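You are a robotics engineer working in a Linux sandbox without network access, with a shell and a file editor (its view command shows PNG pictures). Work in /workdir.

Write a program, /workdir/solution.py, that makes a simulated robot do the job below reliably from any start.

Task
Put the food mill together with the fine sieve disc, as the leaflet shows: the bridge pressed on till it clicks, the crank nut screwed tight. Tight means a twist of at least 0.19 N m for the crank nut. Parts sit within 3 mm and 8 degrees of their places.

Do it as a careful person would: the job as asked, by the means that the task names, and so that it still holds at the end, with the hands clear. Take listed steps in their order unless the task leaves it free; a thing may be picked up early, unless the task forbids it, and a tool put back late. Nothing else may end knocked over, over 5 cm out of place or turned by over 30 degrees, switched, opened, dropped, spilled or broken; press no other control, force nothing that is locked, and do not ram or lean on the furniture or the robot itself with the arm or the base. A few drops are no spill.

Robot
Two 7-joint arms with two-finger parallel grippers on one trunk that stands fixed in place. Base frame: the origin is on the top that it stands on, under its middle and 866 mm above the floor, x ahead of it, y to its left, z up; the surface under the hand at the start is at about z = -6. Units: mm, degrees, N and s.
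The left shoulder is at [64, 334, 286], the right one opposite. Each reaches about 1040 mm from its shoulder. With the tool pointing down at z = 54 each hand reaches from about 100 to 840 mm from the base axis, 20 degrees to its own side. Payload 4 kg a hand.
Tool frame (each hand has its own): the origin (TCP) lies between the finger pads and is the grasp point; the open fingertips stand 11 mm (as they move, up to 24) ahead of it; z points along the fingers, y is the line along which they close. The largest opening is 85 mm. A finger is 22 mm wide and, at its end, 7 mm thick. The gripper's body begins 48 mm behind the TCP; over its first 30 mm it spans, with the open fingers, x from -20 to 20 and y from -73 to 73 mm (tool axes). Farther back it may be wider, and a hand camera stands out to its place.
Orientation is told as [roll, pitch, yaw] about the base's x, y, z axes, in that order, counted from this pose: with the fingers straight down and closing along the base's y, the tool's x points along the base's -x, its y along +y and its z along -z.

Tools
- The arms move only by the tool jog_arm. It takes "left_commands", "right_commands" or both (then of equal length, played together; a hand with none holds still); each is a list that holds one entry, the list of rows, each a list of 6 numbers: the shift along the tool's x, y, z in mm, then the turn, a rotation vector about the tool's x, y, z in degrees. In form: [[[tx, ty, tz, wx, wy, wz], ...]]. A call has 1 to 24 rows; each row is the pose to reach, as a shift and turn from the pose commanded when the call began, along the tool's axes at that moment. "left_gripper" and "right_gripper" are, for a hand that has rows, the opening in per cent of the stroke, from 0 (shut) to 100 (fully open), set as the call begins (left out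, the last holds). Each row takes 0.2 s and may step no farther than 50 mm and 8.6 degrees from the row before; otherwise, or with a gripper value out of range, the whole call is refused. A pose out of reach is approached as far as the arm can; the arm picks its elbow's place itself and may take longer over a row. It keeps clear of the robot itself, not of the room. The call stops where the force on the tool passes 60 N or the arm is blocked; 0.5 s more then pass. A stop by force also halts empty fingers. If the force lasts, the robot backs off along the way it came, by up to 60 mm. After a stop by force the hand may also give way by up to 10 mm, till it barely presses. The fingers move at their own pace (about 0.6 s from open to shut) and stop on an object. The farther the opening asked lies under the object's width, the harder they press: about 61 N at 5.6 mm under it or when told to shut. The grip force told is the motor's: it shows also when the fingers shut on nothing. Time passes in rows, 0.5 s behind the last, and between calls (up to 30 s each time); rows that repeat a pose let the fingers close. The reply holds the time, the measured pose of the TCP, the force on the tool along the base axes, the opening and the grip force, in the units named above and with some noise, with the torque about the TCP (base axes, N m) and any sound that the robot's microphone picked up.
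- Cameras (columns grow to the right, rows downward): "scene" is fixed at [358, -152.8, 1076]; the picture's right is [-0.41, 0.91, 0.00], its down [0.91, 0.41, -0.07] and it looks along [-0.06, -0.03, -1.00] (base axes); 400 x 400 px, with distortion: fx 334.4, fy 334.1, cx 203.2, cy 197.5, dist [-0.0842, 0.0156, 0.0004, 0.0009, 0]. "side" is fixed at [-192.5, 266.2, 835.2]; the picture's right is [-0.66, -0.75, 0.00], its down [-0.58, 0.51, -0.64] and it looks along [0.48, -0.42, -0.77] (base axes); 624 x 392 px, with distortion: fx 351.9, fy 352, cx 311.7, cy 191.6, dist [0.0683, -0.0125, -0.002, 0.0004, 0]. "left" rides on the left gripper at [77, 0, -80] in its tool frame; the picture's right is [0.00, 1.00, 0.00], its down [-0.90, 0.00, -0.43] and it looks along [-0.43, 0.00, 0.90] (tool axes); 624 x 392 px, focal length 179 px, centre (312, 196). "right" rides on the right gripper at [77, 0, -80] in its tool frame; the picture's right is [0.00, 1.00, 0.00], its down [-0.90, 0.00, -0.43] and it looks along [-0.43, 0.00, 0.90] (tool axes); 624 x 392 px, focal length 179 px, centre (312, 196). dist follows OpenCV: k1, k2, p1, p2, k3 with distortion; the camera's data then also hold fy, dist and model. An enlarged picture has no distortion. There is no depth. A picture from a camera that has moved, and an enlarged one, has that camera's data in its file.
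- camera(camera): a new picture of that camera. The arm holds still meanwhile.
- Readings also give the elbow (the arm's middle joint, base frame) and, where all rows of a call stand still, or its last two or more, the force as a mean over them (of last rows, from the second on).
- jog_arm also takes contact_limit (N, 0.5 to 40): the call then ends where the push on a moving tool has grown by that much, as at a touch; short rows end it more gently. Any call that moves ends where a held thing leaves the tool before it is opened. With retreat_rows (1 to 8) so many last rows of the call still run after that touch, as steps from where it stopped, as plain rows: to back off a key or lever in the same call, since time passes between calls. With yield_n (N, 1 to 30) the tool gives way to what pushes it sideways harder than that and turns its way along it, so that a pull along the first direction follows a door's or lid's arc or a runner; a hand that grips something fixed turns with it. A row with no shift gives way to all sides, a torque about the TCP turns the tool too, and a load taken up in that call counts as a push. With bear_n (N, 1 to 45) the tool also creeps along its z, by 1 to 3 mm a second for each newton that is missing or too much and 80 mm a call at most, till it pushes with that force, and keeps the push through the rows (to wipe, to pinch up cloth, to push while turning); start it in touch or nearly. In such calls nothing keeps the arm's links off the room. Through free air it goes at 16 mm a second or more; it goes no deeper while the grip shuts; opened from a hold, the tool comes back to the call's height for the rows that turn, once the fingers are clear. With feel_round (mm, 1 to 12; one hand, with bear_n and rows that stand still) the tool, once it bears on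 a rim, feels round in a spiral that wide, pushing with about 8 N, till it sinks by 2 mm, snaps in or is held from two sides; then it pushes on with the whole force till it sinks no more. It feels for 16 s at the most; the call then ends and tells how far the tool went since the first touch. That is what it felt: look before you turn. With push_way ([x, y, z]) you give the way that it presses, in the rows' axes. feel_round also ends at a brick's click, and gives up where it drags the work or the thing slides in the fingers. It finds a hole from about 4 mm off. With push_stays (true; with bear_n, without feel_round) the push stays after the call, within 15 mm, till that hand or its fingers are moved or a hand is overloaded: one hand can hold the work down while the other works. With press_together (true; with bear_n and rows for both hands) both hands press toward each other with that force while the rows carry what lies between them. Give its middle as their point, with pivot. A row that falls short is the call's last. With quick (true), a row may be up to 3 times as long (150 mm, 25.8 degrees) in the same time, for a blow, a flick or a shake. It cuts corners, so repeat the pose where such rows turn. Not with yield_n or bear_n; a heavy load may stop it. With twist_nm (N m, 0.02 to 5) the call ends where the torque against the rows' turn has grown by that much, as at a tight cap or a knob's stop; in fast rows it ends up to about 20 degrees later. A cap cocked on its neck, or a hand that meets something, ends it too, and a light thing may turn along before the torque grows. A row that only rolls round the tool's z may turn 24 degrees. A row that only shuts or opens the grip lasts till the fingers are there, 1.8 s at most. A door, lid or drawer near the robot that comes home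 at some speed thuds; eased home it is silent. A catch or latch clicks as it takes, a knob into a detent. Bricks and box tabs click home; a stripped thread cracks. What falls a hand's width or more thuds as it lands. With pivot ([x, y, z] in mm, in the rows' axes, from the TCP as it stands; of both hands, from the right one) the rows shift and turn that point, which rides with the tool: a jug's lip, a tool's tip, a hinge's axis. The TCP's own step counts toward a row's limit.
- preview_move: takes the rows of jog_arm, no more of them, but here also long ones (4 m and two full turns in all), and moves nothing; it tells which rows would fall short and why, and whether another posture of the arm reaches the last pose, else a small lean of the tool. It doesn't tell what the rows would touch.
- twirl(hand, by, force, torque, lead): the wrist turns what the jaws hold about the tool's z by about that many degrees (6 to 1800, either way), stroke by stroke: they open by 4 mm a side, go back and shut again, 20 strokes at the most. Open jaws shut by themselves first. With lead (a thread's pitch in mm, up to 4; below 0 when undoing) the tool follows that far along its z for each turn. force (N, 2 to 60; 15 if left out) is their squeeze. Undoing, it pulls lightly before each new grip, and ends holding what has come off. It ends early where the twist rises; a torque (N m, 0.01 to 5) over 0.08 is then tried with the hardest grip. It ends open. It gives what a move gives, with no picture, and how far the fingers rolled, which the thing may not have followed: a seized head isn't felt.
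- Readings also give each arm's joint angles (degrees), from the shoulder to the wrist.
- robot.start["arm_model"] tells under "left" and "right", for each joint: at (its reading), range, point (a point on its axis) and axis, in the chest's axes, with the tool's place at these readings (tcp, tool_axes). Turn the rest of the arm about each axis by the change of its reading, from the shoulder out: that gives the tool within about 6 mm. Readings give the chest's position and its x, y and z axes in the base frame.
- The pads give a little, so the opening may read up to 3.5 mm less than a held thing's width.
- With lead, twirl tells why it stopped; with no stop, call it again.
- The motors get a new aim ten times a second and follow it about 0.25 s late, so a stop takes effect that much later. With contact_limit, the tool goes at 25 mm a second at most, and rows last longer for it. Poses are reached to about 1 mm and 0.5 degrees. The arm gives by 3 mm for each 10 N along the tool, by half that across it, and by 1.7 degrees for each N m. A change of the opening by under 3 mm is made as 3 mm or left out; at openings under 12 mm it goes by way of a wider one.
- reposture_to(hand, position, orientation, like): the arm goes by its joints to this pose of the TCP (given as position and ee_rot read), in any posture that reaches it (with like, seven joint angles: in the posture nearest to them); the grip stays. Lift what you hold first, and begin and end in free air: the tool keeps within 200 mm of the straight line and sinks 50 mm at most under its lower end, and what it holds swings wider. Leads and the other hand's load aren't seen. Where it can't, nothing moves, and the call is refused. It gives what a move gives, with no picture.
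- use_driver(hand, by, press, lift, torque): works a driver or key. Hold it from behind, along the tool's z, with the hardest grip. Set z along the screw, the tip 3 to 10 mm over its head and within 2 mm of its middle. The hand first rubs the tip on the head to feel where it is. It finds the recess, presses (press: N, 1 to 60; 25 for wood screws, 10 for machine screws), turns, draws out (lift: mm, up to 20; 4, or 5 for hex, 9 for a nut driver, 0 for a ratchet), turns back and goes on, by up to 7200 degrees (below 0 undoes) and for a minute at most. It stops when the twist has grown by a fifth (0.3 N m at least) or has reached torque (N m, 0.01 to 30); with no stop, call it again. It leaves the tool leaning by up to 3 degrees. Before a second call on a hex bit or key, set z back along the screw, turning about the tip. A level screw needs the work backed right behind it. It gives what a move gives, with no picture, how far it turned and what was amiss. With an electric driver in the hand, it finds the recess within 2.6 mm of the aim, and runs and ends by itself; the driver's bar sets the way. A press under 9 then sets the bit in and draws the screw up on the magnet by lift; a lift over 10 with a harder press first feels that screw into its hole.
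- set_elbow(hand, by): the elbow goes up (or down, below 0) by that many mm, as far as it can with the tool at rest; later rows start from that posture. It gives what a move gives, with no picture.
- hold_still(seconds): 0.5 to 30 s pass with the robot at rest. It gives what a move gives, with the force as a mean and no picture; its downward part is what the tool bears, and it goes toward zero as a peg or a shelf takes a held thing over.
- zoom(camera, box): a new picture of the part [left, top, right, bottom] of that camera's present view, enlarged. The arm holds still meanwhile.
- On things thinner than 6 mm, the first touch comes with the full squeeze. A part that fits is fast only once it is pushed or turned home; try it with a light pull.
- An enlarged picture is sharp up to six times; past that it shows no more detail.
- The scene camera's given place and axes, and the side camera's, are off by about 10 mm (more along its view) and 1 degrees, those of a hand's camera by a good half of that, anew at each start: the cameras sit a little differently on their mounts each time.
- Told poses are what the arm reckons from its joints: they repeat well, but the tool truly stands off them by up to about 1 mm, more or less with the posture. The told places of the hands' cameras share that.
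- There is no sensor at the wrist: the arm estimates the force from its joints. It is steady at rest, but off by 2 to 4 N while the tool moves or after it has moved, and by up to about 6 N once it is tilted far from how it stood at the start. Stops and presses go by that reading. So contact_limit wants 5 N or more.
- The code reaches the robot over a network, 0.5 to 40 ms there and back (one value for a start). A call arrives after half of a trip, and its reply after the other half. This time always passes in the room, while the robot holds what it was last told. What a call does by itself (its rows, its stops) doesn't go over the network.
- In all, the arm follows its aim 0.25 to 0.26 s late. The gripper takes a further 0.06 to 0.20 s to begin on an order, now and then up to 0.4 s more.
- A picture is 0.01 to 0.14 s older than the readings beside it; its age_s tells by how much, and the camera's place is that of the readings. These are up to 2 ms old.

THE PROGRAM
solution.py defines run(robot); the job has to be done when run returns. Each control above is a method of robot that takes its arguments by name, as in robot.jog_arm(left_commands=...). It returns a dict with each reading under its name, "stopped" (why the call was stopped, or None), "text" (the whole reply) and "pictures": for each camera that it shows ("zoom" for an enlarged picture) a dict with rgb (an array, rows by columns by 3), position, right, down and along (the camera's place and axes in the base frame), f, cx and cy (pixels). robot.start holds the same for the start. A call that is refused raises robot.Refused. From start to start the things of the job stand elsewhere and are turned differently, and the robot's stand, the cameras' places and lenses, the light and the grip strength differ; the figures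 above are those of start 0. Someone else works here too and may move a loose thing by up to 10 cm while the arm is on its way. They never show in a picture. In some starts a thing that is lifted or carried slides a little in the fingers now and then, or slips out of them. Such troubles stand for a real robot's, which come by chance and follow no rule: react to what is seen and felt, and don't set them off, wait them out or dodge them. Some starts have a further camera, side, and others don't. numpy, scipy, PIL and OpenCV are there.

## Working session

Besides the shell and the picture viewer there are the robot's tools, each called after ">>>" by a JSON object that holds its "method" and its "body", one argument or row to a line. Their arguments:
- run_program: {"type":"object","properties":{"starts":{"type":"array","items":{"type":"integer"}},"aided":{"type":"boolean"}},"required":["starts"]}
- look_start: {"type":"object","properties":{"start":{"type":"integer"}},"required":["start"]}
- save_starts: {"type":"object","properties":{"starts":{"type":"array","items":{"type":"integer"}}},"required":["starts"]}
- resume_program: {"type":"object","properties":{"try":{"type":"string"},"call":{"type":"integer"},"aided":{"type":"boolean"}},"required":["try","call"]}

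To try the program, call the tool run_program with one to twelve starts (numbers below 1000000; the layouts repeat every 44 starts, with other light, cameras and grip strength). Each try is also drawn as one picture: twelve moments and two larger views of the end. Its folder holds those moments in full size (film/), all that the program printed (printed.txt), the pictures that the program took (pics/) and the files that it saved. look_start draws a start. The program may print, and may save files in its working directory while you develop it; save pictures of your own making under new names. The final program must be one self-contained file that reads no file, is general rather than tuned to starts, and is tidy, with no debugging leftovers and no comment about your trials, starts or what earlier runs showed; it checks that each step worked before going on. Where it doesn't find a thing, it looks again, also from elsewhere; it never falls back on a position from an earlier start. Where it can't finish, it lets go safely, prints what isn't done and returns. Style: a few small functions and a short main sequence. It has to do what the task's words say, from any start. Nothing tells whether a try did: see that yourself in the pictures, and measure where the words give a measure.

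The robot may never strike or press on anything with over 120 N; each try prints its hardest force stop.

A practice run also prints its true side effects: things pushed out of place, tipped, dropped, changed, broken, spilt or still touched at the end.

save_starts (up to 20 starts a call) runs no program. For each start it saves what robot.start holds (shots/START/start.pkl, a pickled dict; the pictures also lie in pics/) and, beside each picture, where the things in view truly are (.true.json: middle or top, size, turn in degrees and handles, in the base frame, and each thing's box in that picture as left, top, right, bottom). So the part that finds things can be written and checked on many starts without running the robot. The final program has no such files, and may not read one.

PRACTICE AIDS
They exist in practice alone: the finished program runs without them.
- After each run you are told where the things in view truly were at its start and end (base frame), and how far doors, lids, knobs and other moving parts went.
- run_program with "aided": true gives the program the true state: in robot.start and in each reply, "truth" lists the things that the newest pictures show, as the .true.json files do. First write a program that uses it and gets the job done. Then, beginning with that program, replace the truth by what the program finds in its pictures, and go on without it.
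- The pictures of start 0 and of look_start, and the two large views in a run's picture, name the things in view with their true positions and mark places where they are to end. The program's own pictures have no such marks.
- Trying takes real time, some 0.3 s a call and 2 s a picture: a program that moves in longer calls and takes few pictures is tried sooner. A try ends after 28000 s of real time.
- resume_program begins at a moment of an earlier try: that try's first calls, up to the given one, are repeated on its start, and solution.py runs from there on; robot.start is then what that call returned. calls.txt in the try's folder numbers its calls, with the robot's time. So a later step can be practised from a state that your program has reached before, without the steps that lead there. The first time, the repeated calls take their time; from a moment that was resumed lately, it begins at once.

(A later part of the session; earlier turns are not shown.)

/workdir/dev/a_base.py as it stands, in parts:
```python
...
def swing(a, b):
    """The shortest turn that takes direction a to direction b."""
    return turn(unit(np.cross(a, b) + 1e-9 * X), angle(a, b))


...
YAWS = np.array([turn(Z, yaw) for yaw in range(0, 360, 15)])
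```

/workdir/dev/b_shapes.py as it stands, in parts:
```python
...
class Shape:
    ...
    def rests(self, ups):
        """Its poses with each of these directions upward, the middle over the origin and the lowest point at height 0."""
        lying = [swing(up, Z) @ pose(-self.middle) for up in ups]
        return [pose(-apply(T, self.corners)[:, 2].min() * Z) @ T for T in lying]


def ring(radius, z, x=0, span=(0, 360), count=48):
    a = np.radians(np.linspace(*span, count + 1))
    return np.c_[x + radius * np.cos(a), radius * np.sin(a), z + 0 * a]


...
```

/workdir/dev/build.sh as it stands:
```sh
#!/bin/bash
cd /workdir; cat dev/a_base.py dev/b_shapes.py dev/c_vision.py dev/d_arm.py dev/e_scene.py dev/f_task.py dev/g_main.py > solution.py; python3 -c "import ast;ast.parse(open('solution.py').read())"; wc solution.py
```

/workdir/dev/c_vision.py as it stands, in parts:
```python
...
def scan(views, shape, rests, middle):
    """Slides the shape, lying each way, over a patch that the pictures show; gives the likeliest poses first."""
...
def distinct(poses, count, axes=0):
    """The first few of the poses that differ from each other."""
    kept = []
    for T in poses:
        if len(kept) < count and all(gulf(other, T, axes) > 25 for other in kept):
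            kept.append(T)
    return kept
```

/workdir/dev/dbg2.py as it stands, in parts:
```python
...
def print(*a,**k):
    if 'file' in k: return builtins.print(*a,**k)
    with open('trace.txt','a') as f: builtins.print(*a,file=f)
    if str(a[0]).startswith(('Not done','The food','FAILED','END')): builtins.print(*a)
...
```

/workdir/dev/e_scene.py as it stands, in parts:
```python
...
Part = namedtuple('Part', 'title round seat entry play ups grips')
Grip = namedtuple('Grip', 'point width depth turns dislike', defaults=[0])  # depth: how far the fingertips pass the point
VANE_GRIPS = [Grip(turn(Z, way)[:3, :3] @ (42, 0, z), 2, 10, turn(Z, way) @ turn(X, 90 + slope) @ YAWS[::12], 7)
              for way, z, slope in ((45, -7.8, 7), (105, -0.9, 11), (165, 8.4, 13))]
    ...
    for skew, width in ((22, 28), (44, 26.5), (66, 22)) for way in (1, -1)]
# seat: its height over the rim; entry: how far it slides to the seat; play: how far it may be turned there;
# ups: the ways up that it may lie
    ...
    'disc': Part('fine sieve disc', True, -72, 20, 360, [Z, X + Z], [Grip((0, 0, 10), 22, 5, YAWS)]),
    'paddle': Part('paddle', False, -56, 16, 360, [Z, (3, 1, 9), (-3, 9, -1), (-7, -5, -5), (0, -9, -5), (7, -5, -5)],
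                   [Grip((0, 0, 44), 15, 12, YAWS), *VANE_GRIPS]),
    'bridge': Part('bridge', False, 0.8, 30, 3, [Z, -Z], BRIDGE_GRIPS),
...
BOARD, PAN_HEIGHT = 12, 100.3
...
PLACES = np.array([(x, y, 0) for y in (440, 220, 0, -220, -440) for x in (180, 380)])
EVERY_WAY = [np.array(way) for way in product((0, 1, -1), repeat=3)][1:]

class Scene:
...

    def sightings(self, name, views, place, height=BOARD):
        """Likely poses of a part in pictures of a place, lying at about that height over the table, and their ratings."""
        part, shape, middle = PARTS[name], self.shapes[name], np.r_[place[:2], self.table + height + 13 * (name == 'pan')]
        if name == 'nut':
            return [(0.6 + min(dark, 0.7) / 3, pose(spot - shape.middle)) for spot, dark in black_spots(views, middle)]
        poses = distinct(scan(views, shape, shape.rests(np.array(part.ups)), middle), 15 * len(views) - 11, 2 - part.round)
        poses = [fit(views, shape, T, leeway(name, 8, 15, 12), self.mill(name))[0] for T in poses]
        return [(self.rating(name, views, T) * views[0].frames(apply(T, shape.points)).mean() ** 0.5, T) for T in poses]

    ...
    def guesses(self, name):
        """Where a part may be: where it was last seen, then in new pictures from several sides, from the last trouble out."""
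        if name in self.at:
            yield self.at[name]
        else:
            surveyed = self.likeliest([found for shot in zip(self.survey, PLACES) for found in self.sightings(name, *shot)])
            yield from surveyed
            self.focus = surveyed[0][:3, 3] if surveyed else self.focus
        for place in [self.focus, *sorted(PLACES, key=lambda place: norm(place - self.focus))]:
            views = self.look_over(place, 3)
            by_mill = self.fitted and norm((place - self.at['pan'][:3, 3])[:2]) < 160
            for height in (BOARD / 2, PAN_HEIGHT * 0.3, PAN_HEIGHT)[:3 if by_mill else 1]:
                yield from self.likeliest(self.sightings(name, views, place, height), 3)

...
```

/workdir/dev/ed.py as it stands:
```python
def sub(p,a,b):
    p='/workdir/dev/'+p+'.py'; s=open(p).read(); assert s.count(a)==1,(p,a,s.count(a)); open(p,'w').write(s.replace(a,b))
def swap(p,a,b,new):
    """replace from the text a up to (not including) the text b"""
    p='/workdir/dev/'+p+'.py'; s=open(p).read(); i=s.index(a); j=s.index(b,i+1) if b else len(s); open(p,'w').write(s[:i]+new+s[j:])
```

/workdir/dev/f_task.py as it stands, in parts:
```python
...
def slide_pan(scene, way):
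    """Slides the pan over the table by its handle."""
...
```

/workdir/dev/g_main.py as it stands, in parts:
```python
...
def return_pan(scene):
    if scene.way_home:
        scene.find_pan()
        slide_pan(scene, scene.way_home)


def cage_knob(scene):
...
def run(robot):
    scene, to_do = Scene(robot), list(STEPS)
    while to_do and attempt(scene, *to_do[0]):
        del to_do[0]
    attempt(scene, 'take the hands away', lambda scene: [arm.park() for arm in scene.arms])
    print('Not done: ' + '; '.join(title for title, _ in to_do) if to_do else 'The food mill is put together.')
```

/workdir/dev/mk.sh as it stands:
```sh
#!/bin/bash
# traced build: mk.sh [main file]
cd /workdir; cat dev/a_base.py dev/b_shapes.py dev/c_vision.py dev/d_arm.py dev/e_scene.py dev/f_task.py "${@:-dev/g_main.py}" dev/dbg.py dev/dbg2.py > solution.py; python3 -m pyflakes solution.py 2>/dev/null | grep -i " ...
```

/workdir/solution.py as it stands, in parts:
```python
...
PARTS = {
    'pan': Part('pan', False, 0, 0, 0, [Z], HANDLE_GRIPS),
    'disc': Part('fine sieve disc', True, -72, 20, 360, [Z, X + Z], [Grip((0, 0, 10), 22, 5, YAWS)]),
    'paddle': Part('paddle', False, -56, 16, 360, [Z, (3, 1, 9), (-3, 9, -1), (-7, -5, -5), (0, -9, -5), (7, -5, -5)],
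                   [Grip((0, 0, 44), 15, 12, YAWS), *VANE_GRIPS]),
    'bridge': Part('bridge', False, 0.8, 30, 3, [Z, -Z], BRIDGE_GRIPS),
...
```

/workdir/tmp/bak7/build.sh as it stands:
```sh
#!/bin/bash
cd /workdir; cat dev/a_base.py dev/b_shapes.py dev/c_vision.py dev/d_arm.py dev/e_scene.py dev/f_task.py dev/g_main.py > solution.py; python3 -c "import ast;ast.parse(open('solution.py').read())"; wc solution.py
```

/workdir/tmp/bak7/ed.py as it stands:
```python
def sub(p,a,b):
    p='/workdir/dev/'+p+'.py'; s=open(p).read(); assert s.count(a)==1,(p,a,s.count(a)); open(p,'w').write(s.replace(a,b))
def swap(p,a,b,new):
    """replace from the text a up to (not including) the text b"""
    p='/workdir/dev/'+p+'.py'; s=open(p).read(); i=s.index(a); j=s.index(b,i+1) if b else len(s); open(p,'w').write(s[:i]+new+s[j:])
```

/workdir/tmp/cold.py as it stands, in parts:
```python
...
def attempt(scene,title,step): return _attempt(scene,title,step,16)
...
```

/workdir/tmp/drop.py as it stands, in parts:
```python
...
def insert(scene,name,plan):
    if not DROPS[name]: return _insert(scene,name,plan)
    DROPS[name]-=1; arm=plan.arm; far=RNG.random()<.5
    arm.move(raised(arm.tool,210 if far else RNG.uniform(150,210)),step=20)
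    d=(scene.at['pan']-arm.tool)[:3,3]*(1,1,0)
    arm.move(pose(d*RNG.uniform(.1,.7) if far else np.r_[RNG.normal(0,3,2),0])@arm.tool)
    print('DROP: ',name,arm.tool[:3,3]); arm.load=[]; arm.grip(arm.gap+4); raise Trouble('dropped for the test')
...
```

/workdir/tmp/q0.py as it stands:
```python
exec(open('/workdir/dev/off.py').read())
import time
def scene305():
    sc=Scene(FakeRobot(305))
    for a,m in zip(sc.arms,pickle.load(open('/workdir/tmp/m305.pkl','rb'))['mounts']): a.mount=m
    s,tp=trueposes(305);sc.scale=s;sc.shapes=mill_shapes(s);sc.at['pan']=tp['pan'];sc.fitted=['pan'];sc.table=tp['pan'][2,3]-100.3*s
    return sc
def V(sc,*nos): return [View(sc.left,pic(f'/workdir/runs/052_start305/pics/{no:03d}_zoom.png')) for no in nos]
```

View /workdir/tmp/m.png

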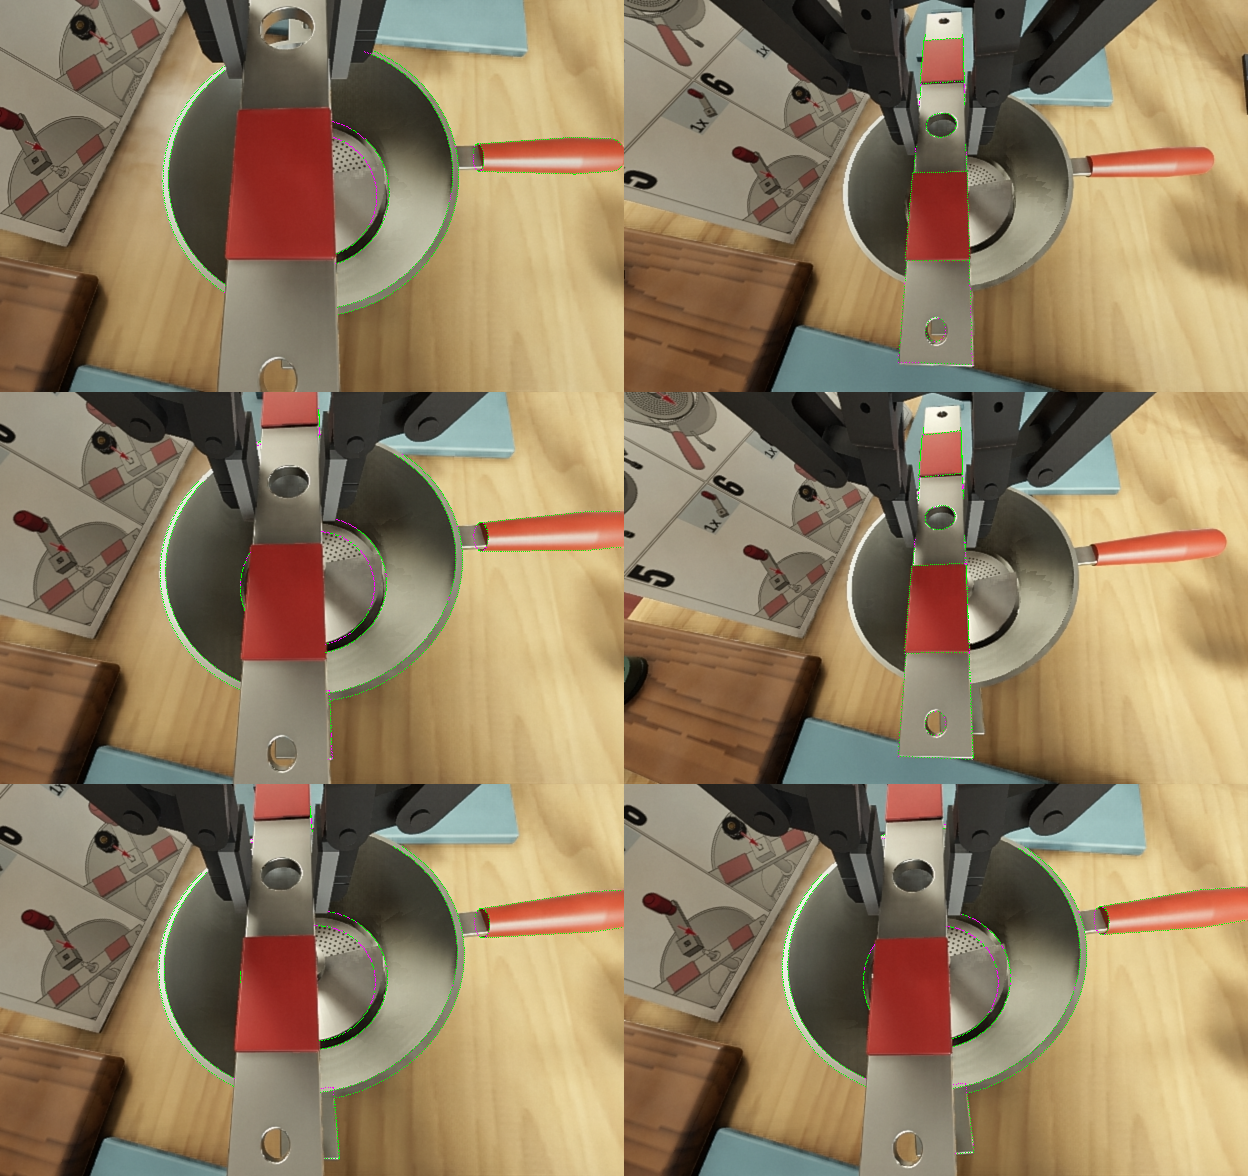

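```bash
cd /workdir && python - <<'E'
import sys; sys.path.insert(0,'dev')
from ed import *
sub('e_scene',"""    'paddle': Part('paddle', False, -56, 16, 360, [Z, (3, 1, 9), (-3, 9, -1), (-7, -5, -5), (0, -9, -5), (7, -5, -5)],
                   [Grip((0, 0, 44), 15, 12, YAWS), *VANE_GRIPS]),""",
"""    'paddle': Part('paddle', False, -56, 16, 360, PADDLE_UPS, [Grip((0, 0, 44), 15, 12, YAWS), *VANE_GRIPS]),""")
sub('e_scene',"""# seat: its height over the rim;""","""PADDLE_UPS = [Z, (3, 1, 9), (6, 4, 9), (-3, 9, -1), (-7, -5, -5), (0, -9, -5), (7, -5, -5)]
# seat: its height over the rim;""")
sub('e_scene',"""EVERY_WAY = [""","""FLAT, PROPPED = [Z], ring(0.36, 1, count=6)[1:]  # how a part leans: not at all, or propped on a board's edge
EVERY_WAY = [""")
sub('e_scene',"def sightings(self, name, views, place, height=BOARD):","def sightings(self, name, views, place, height=BOARD, leans=FLAT):")
sub('e_scene',"""        poses = distinct(scan(views, shape, shape.rests(np.array(part.ups)), middle), 15 * len(views) - 11, 2 - part.round)
""","""        rests = shape.rests([swing(Z, np.array(up))[:3, :3] @ lean for up in part.ups for lean in leans])
        poses = distinct(scan(views, shape, rests, middle), 15 * len(views) - 11, 2 - part.round)
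""")
sub('e_scene',"""        for place in [self.focus, *sorted(PLACES, key=lambda place: norm(place - self.focus))]:
""","""        for leans, place in product((FLAT, PROPPED), [self.focus, *sorted(PLACES, key=lambda at: norm(at - self.focus))]):
""")
sub('e_scene',"self.sightings(name, views, place, height), 3)","self.sightings(name, views, place, height, leans), 3)")
sub('g_main',"""        slide_pan(scene, scene.way_home)
""","""        slide_pan(scene, scene.way_home)
        scene.way_home = None
""")
sub('g_main',"""    attempt(scene, 'take the hands away',""","""    attempt(scene, 'leave the pan in its place', return_pan)
    attempt(scene, 'take the hands away',""")
E
diff <(cat tmp/bak11/[a-g]_*.py) <(cat dev/[a-g]_*.py); bash dev/mk.sh; cat dev/tr.sh dev/sp.sh
```

```text
632a633
> PADDLE_UPS = [Z, (3, 1, 9), (6, 4, 9), (-3, 9, -1), (-7, -5, -5), (0, -9, -5), (7, -5, -5)]
638,639c639
<     'paddle': Part('paddle', False, -56, 16, 360, [Z, (3, 1, 9), (-3, 9, -1), (-7, -5, -5), (0, -9, -5), (7, -5, -5)],
<                    [Grip((0, 0, 44), 15, 12, YAWS), *VANE_GRIPS]),
---
>     'paddle': Part('paddle', False, -56, 16, 360, PADDLE_UPS, [Grip((0, 0, 44), 15, 12, YAWS), *VANE_GRIPS]),
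646a647
> FLAT, PROPPED = [Z], ring(0.36, 1, count=6)[1:]  # how a part leans: not at all, or propped on a board's edge
690c691
<     def sightings(self, name, views, place, height=BOARD):
---
>     def sightings(self, name, views, place, height=BOARD, leans=FLAT):
695c696,697
<         poses = distinct(scan(views, shape, shape.rests(np.array(part.ups)), middle), 15 * len(views) - 11, 2 - part.round)
---
>         rests = shape.rests([swing(Z, np.array(up))[:3, :3] @ lean for up in part.ups for lean in leans])
>         poses = distinct(scan(views, shape, rests, middle), 15 * len(views) - 11, 2 - part.round)
712c714
<         for place in [self.focus, *sorted(PLACES, key=lambda place: norm(place - self.focus))]:
---
>         for leans, place in product((FLAT, PROPPED), [self.focus, *sorted(PLACES, key=lambda at: norm(at - self.focus))]):
716c718
<                 yield from self.likeliest(self.sightings(name, views, place, height), 3)
---
>                 yield from self.likeliest(self.sightings(name, views, place, height, leans), 3)
1205a1208
>         scene.way_home = None
1330a1334
>     attempt(scene, 'leave the pan in its place', return_pan)
#!/bin/bash
# short trace of runs
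for r in "$@"; do echo "== $r"; grep -a "TROUBLE\|REPOST\|>>>\|STEP.*False\|measure.*False\|plan.*False (\|cpu\|Not done\|The food\|DROP\|UNDO${X:+\\|$X}" /workdir/runs/$r/trace.txt | grep -v "joints allow\|for the test" | sed "s/\['.*'\]//; s/np.int64//g; s/array//; s/  */ /g" | cut -c1-${W:-130}; done
#!/bin/bash
# sp.sh RUN from to : trace between calls
grep -a "" /workdir/runs/$1/trace.txt | sed "s/\['.*'\]//; s/np.int64//g; s/array//; s/  */ /g" | awk -F'#' -v A=$2 -v B=$3 '{split($2,a,"]"); if (a[1]+0>=A && a[1]+0<=B) print}' | cut -c1-${W:-170}
```

>>> {"method": "run_program", "body": {
  "starts": [305,306]
}}

```text
start 305: the program ran to its end; ended at 1083 s after 516 calls; force stops 0; side effects: none; picture: runs/054_start305/film.png
truly, at the start (base frame, mm): food mill pan middle [339.0, 82.0, 45.0], turned -83.0 degrees; fine sieve disc middle [205.0, 337.0, 17.0], turned -107.0 degrees; mill paddle middle [365.0, -56.0, 42.0], turned -133.0 degrees; mill crank middle [372.0, -247.0, 32.0], turned -83.0 degrees; mill bridge middle [456.0, -178.0, 17.0], turned -83.0 degrees; crank nut middle [288.0, -303.0, 9.0], turned 33.0 degrees; nutcracker lever middle [657.0, 276.0, 195.0], turned to -0.0 degrees (shut 0.0, open 62.0); food mill leaflet middle [625.0, -21.0, 123.0], turned -84.0 degrees; food mill right board middle [370.0, -189.0, 11.0], turned -83.0 degrees; nutcracker middle [626.0, 272.0, 27.0], turned -83.0 degrees; hazelnut cup middle [347.0, -400.0, 28.0], turned -113.0 degrees; food mill left board middle [288.0, 354.0, -4.0], turned -78.0 degrees; citrus press lever middle [634.0, 525.0, 322.0], turned to -0.0 degrees (shut 0.0, open 65.0); coarse sieve disc middle [336.0, 416.0, 17.0], turned -78.0 degrees
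truly, at the end (base frame, mm): food mill pan middle [338.0, 80.0, 45.0], turned -80.0 degrees; fine sieve disc middle [382.0, 87.0, 33.0], turned -39.0 degrees; mill paddle middle [394.0, 88.0, 70.0], turned -83.0 degrees; mill crank middle [414.0, 95.0, 119.0], turned 13.0 degrees; mill bridge middle [382.0, 87.0, 93.0], turned 100.0 degrees; crank nut middle [384.0, 88.0, 117.0], turned 81.0 degrees; citrus press lever middle [634.0, 525.0, 322.0], turned to -0.0 degrees (shut 0.0, open 65.0); oat cup middle [366.0, -559.0, 28.0], turned -113.0 degrees; juice glass middle [222.0, 536.0, 30.0], turned 97.0 degrees; hazelnut cup middle [347.0, -400.0, 28.0], turned -113.0 degrees; coarse sieve disc middle [336.0, 416.0, 17.0], turned -78.0 degrees; raclette pan middle [309.0, 749.0, 1.0], turned 7.0 degrees; raclette pan middle [212.0, 737.0, 1.0], turned 7.0 degrees; spinner lid middle [600.0, 813.0, 150.0], turned to -0.0 degrees (shut 0.0, open 100.0); raclette pan middle [406.0, 761.0, 1.0], turned 7.0 degrees; muesli bowl middle [559.0, -501.0, 21.0], turned 97.0 degrees
truly, parts that move: nutcracker lever turns from 0 (shut) to 62 (open) degrees: -0 at the start, -0 to -0 on the way, -0 at the end; citrus press lever turns from 0 (shut) to 65 (open) degrees: -0 at the start, -0 to -0 on the way, -0 at the end; spinner lid turns from 0 (shut) to 100 (open) degrees: -0 at the start, -0 to -0 on the way, -0 at the end; salad spinner crank turns from 0 (shut) to 360 (open) degrees: -0 at the start, -0 to -0 on the way, -0 at the end
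The food mill is put together.

start 306: the program ran to its end; ended at 1253 s after 563 calls; force stops 0; side effects: none; picture: runs/054_start306/film.png
truly, at the start (base frame, mm): food mill pan middle [332.0, -79.0, 51.0], turned -67.0 degrees; fine sieve disc middle [202.0, 115.0, 24.0], turned 171.0 degrees; mill paddle middle [419.0, -271.0, 50.0], turned 111.0 degrees; mill crank middle [435.0, -398.0, 38.0], turned -77.0 degrees; mill bridge middle [513.0, -320.0, 22.0], turned -77.0 degrees; crank nut middle [330.0, -362.0, 15.0], turned 112.0 degrees; nutcracker lever middle [662.0, 155.0, 218.0], turned to -0.0 degrees (shut 0.0, open 62.0); food mill leaflet middle [662.0, -148.0, 129.0], turned -81.0 degrees; hazelnut cup middle [428.0, -553.0, 34.0], turned -107.0 degrees; food mill right board middle [427.0, -341.0, 17.0], turned -77.0 degrees; nutcracker middle [630.0, 147.0, 36.0], turned -77.0 degrees; oat cup middle [466.0, -708.0, 34.0], turned -107.0 degrees; muesli bowl middle [650.0, -629.0, 27.0], turned 103.0 degrees; citrus press lever middle [611.0, 400.0, 346.0], turned to -0.0 degrees (shut 0.0, open 65.0)
truly, at the end (base frame, mm): food mill pan middle [331.0, -77.0, 51.0], turned -65.0 degrees; fine sieve disc middle [370.0, -57.0, 39.0], turned 170.0 degrees; mill paddle middle [381.0, -53.0, 76.0], turned -68.0 degrees; mill crank middle [400.0, -43.0, 125.0], turned 28.0 degrees; mill bridge middle [371.0, -58.0, 98.0], turned -65.0 degrees; crank nut middle [372.0, -57.0, 122.0], turned -151.0 degrees; spinner lid middle [540.0, 681.0, 156.0], turned to -0.0 degrees (shut 0.0, open 100.0); citrus press lever middle [611.0, 400.0, 346.0], turned to -0.0 degrees (shut 0.0, open 65.0); hazelnut cup middle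 [428.0, -553.0, 34.0], turned -107.0 degrees; raclette pan middle [354.0, 607.0, 8.0], turned 13.0 degrees; raclette pan middle [258.0, 584.0, 8.0], turned 13.0 degrees; spinner basket middle [542.0, 681.0, 79.0], turned to -0.0 degrees (shut 0.0, open 360.0); oat cup middle [466.0, -708.0, 34.0], turned -107.0 degrees; raclette pan middle [163.0, 561.0, 8.0], turned 13.0 degrees; salad spinner middle [547.0, 683.0, 72.0], turned -77.0 degrees; juice glass middle [197.0, 362.0, 38.0], turned 103.0 degrees
truly, parts that move: nutcracker lever turns from 0 (shut) to 62 (open) degrees: -0 at the start, -0 to -0 on the way, -0 at the end; citrus press lever turns from 0 (shut) to 65 (open) degrees: -0 at the start, -0 to -0 on the way, -0 at the end; spinner lid turns from 0 (shut) to 100 (open) degrees: -0 at the start, -0 to -0 on the way, -0 at the end; spinner basket turns from 0 (shut) to 360 (open) degrees: -0 at the start, -0 to -0 on the way, -0 at the end; salad spinner crank turns from 0 (shut) to 360 (open) degrees: -0 at the start, -0 to -0 on the way, -0 at the end
The food mill is put together.
```

```bash
cd /workdir; bash dev/tr.sh 054_start305 054_start306; grep -a "bridge\|lowered" runs/054_start306/trace.txt | sed "s/np.int64//g; s/array//; s/  */ /g" | cut -c1-190; echo; echo "bridge pick/slid and lowered in earlier traced runs"; for r in runs/049* runs/050* runs/054*; do echo -n "$(basename $r): "; awk '/STEP put in the paddle/{f=1} /STEP put on the bridge/{f=0} f&&/picked|lowered/' $r/trace.txt | sed 's/\[ *[0-9]* #[0-9]*\]//; s/  */ /g; s/ F .*//' | tr '\n' '|'; echo; done
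```

```text
== 054_start305
 >>> [ 465 #198] jog_arm 8 the right tool went since the first touch: [0.4, -0.8, -1.8]
 >>> [ 519 #216] jog_arm 35 heard: snap
The food mill is put together.
cpu 334
== 054_start306
[ 412 #167] measure bridge False
[ 425 #173] measure bridge False
[ 437 #179] measure bridge False
[ 450 #187] measure bridge False
 >>> [ 684 #268] jog_arm 35 heard: snap
The food mill is put together.
cpu 445
[ 257 #109] lowered 0.5 off [ 0. -1.1 0.5 0.1 -0. 0. ] F [-0.3 0.2 1. ]
[ 357 #151] lowered 0.4 off [ 0.5 0.5 0.4 0.2 -0. -0.1] F [ 0.3 -0.9 1.3]
[ 412 #167] measure bridge False
[ 425 #173] measure bridge False
[ 437 #179] measure bridge False
[ 450 #187] measure bridge False
[ 599 #223] measure bridge True
[ 599 #223] plan bridge True ('right', ([ 0. , -0. , 18.7]), 'lean 1/0 cost 1.7', '[ 513.6 -320.6 17. ] up[-0.2 -0.9] h103.5', '->', '[373.6 -61.1 94.1] up[0. 0.] h113.0')
 fit [ 610 #227] still_there bridge 0.97 [ 512.8 -320.6 17.3] up[-0.2 -0.8] h103.4 d [ 0.2 0.7 0.3 0. 0.1 -0.1]
 fit [ 623 #235] check_load bridge 0.88 [ 513.6 -320.7 46.9] up[-0.3 -0.7] h103.5 d [-0.2 -0. 0.7 0. 0.5 0. ]
[ 623 #235] picked bridge 25.2 of 25.4 slid [-0.2 -0. 0.7 0. 0.5 0. ]
 fit [ 629 #240] check_load bridge 0.92 [373.7 -60.8 193. ] up[2.5 1.1] h113.0 d [ 0.1 0.2 0.8 2.7 0.4 -0. ]
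 fit [ 634 #242] check_load bridge 0.90 [374.5 -61.4 135.2] up[-2.3 -0.2] h113.0 d [-0.4 -0.4 -0.4 -2.4 0.5 0. ]
[ 645 #249] lowered 0.5 off [-0.5 -0.4 0.5 -0.1 0.3 -0.1] F [-0.9 -0.7 1.6]
 fit [ 661 #260] review bridge 0.94 [373.4 -60.5 94.5] up[-0.1 -0.2] h113.0 d [ 1.6 -0.2 -0. -0.1 -0.2 0. ]
[ 661 #260] STEP put on the bridge True
[ 689 #269] STEP press the bridge till it clicks True
[ 779 #301] lowered -0.1 off [-0.2 -0.6 -0.1 0.1 0.1 -0.1] F [-0.8 0.2 2.5]
[ 876 #343] lowered 0.7 off [-0.1 0.4 0.6 0.1 0.2 -0.3] F [ 0. -0.4 0.6]

bridge pick/slid and lowered in earlier traced runs
049_start177:  picked bridge 24.9 of 24.5 slid [-0.7 0. -3.6 -0.2 -0.3 -0.3]| lowered -1.9 off [-0.3 0.2 -1.9 0.4 -0. 0.1]|
049_start179:  picked bridge 24.3 of 24.6 slid [ 1.4 0.4 1.9 1.7 -0.2 0. ]| lowered 0.6 off [-2.2 -1.7 0.6 -0.4 -0.2 0.4]|
049_start181:  picked bridge 24.8 of 24.8 slid [-0.4 -0.3 -0.7 -0.7 -0.2 -0.1]| lowered -0.9 off [ 0.3 -0.1 -0.9 0.4 -0.2 -0.2]|
049_start182:  picked bridge 24.9 of 24.8 slid [ 0.4 -0.4 -1.8 -1.5 1. 0.1]| lowered 0.9 off [-0.7 -0.2 0.9 -0.5 -0.1 -0. ]|
049_start186:  picked bridge 25.5 of 25.5 slid [ 0.6 0.3 -0.9 2.5 -0.1 0.3]| lowered 0.9 off [-0.4 0.8 0.9 0.8 -0. 0. ]|
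049_start209:  picked bridge 24.5 of 24.4 slid [ 0.9 -0. 0.3 -1.1 -0.6 -0. ]| lowered -0.5 off [-0.1 0.1 -0.6 -0.1 0.2 0.3]|
050_start229:  picked bridge 24.4 of 24.2 slid [-0.7 0.1 0.1 3.3 -0.3 0.2]| lowered -2.0 off [-0.1 -0. -2. -0.3 -0.3 0.1]|
050_start231:  picked bridge 25.5 of 25.3 slid [-0. 0.1 -0. -0.7 -0.1 -0. ]| lowered 0.2 off [ 3.2 -0.4 0.1 -2.8 -0.4 0.4]|
050_start232:  picked bridge 24.0 of 24.3 slid [ 0.1 0.2 0.7 3.6 -0.1 0. ]| lowered -1.0 off [-0.6 -0. -1. 0.4 0.1 -0.8]|
050_start234:  picked bridge 24.9 of 25.1 slid [ 0.5 0.2 3.5 -0.6 0. -0.1]| lowered 1.4 off [ 1.3 -0.1 1.4 -0.3 0.7 0.5]|
050_start239:  picked bridge 24.0 of 24.0 slid [-0.1 -0. -0.4 -1. 0.1 -0.1]| lowered 0.6 off [ 0.3 -0.2 0.6 0.3 -0.1 -0.2]|
050_start242:  picked bridge 25.3 of 25.3 slid [ 1.2 0.2 -0.8 -0.2 0.2 -0. ]| lowered -0.7 off [-0.5 0.5 -0.7 0.6 0.3 -0.1]|
054_start305:  picked bridge 25.2 of 25.4 slid [1. 0.5 1.5 0.3 0. 0.3]| lowered 0.6 off [ 0.4 0.1 0.6 -2.3 0.5 2.3]|
054_start306:  picked bridge 25.2 of 25.4 slid [-0.2 -0. 0.7 0. 0.5 0. ]| lowered 0.5 off [-0.5 -0.4 0.5 -0.1 0.3 -0.1]|
```

```bash
cd /workdir && cat > tmp/q6.py <<'E'
exec(open('/workdir/tmp/q0.py').read())
sc=scene305();vs=V(sc,285,288,292)
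PARTS['paddle']=PARTS['paddle']._replace(ups=[u for u in PADDLE_UPS if tuple(u)!=(6,4,9)])
for n in PARTS:
    t=time.time();S=sc.sightings(n,vs,(380,0,0),6,PROPPED)
    print(n,'%.0f s'%(time.time()-t),[(round(float(a),2),p[:3,3].round().tolist()) for a,p in sorted(S,key=lambda i:-i[0])[:3]],flush=True)
E
python tmp/q6.py; bash dev/build.sh; cp dev/[a-g]_*.py solution.py tmp/bak11/; md5sum solution.py; grep -c -i -E "trace|debug|truth|open\(|imwrite|pickle" solution.py
```

```text
pan 85 s [(0.35, [382.0, 99.0, 92.0]), (0.35, [383.0, 87.0, 89.0]), (0.31, [385.0, 83.0, 89.0])]
disc 61 s [(0.64, [384.0, 84.0, 19.0]), (0.63, [385.0, 85.0, 23.0]), (0.62, [382.0, 86.0, 26.0])]
paddle 125 s [(0.77, [357.0, -74.0, 16.0]), (0.65, [357.0, -73.0, 16.0]), (0.63, [365.0, 62.0, 46.0])]
bridge 59 s [(0.57, [517.0, -34.0, 8.0]), (0.52, [508.0, -34.0, 17.0]), (0.5, [455.0, -170.0, 21.0])]
crank 86 s [(0.52, [525.0, -103.0, 11.0]), (0.47, [520.0, 13.0, 7.0]), (0.45, [516.0, 2.0, 14.0])]
nut 0 s []
 1336  8413 64925 solution.py
c0f5967d9bd6f3c1274ed6f1f005f52d  solution.py
0
```

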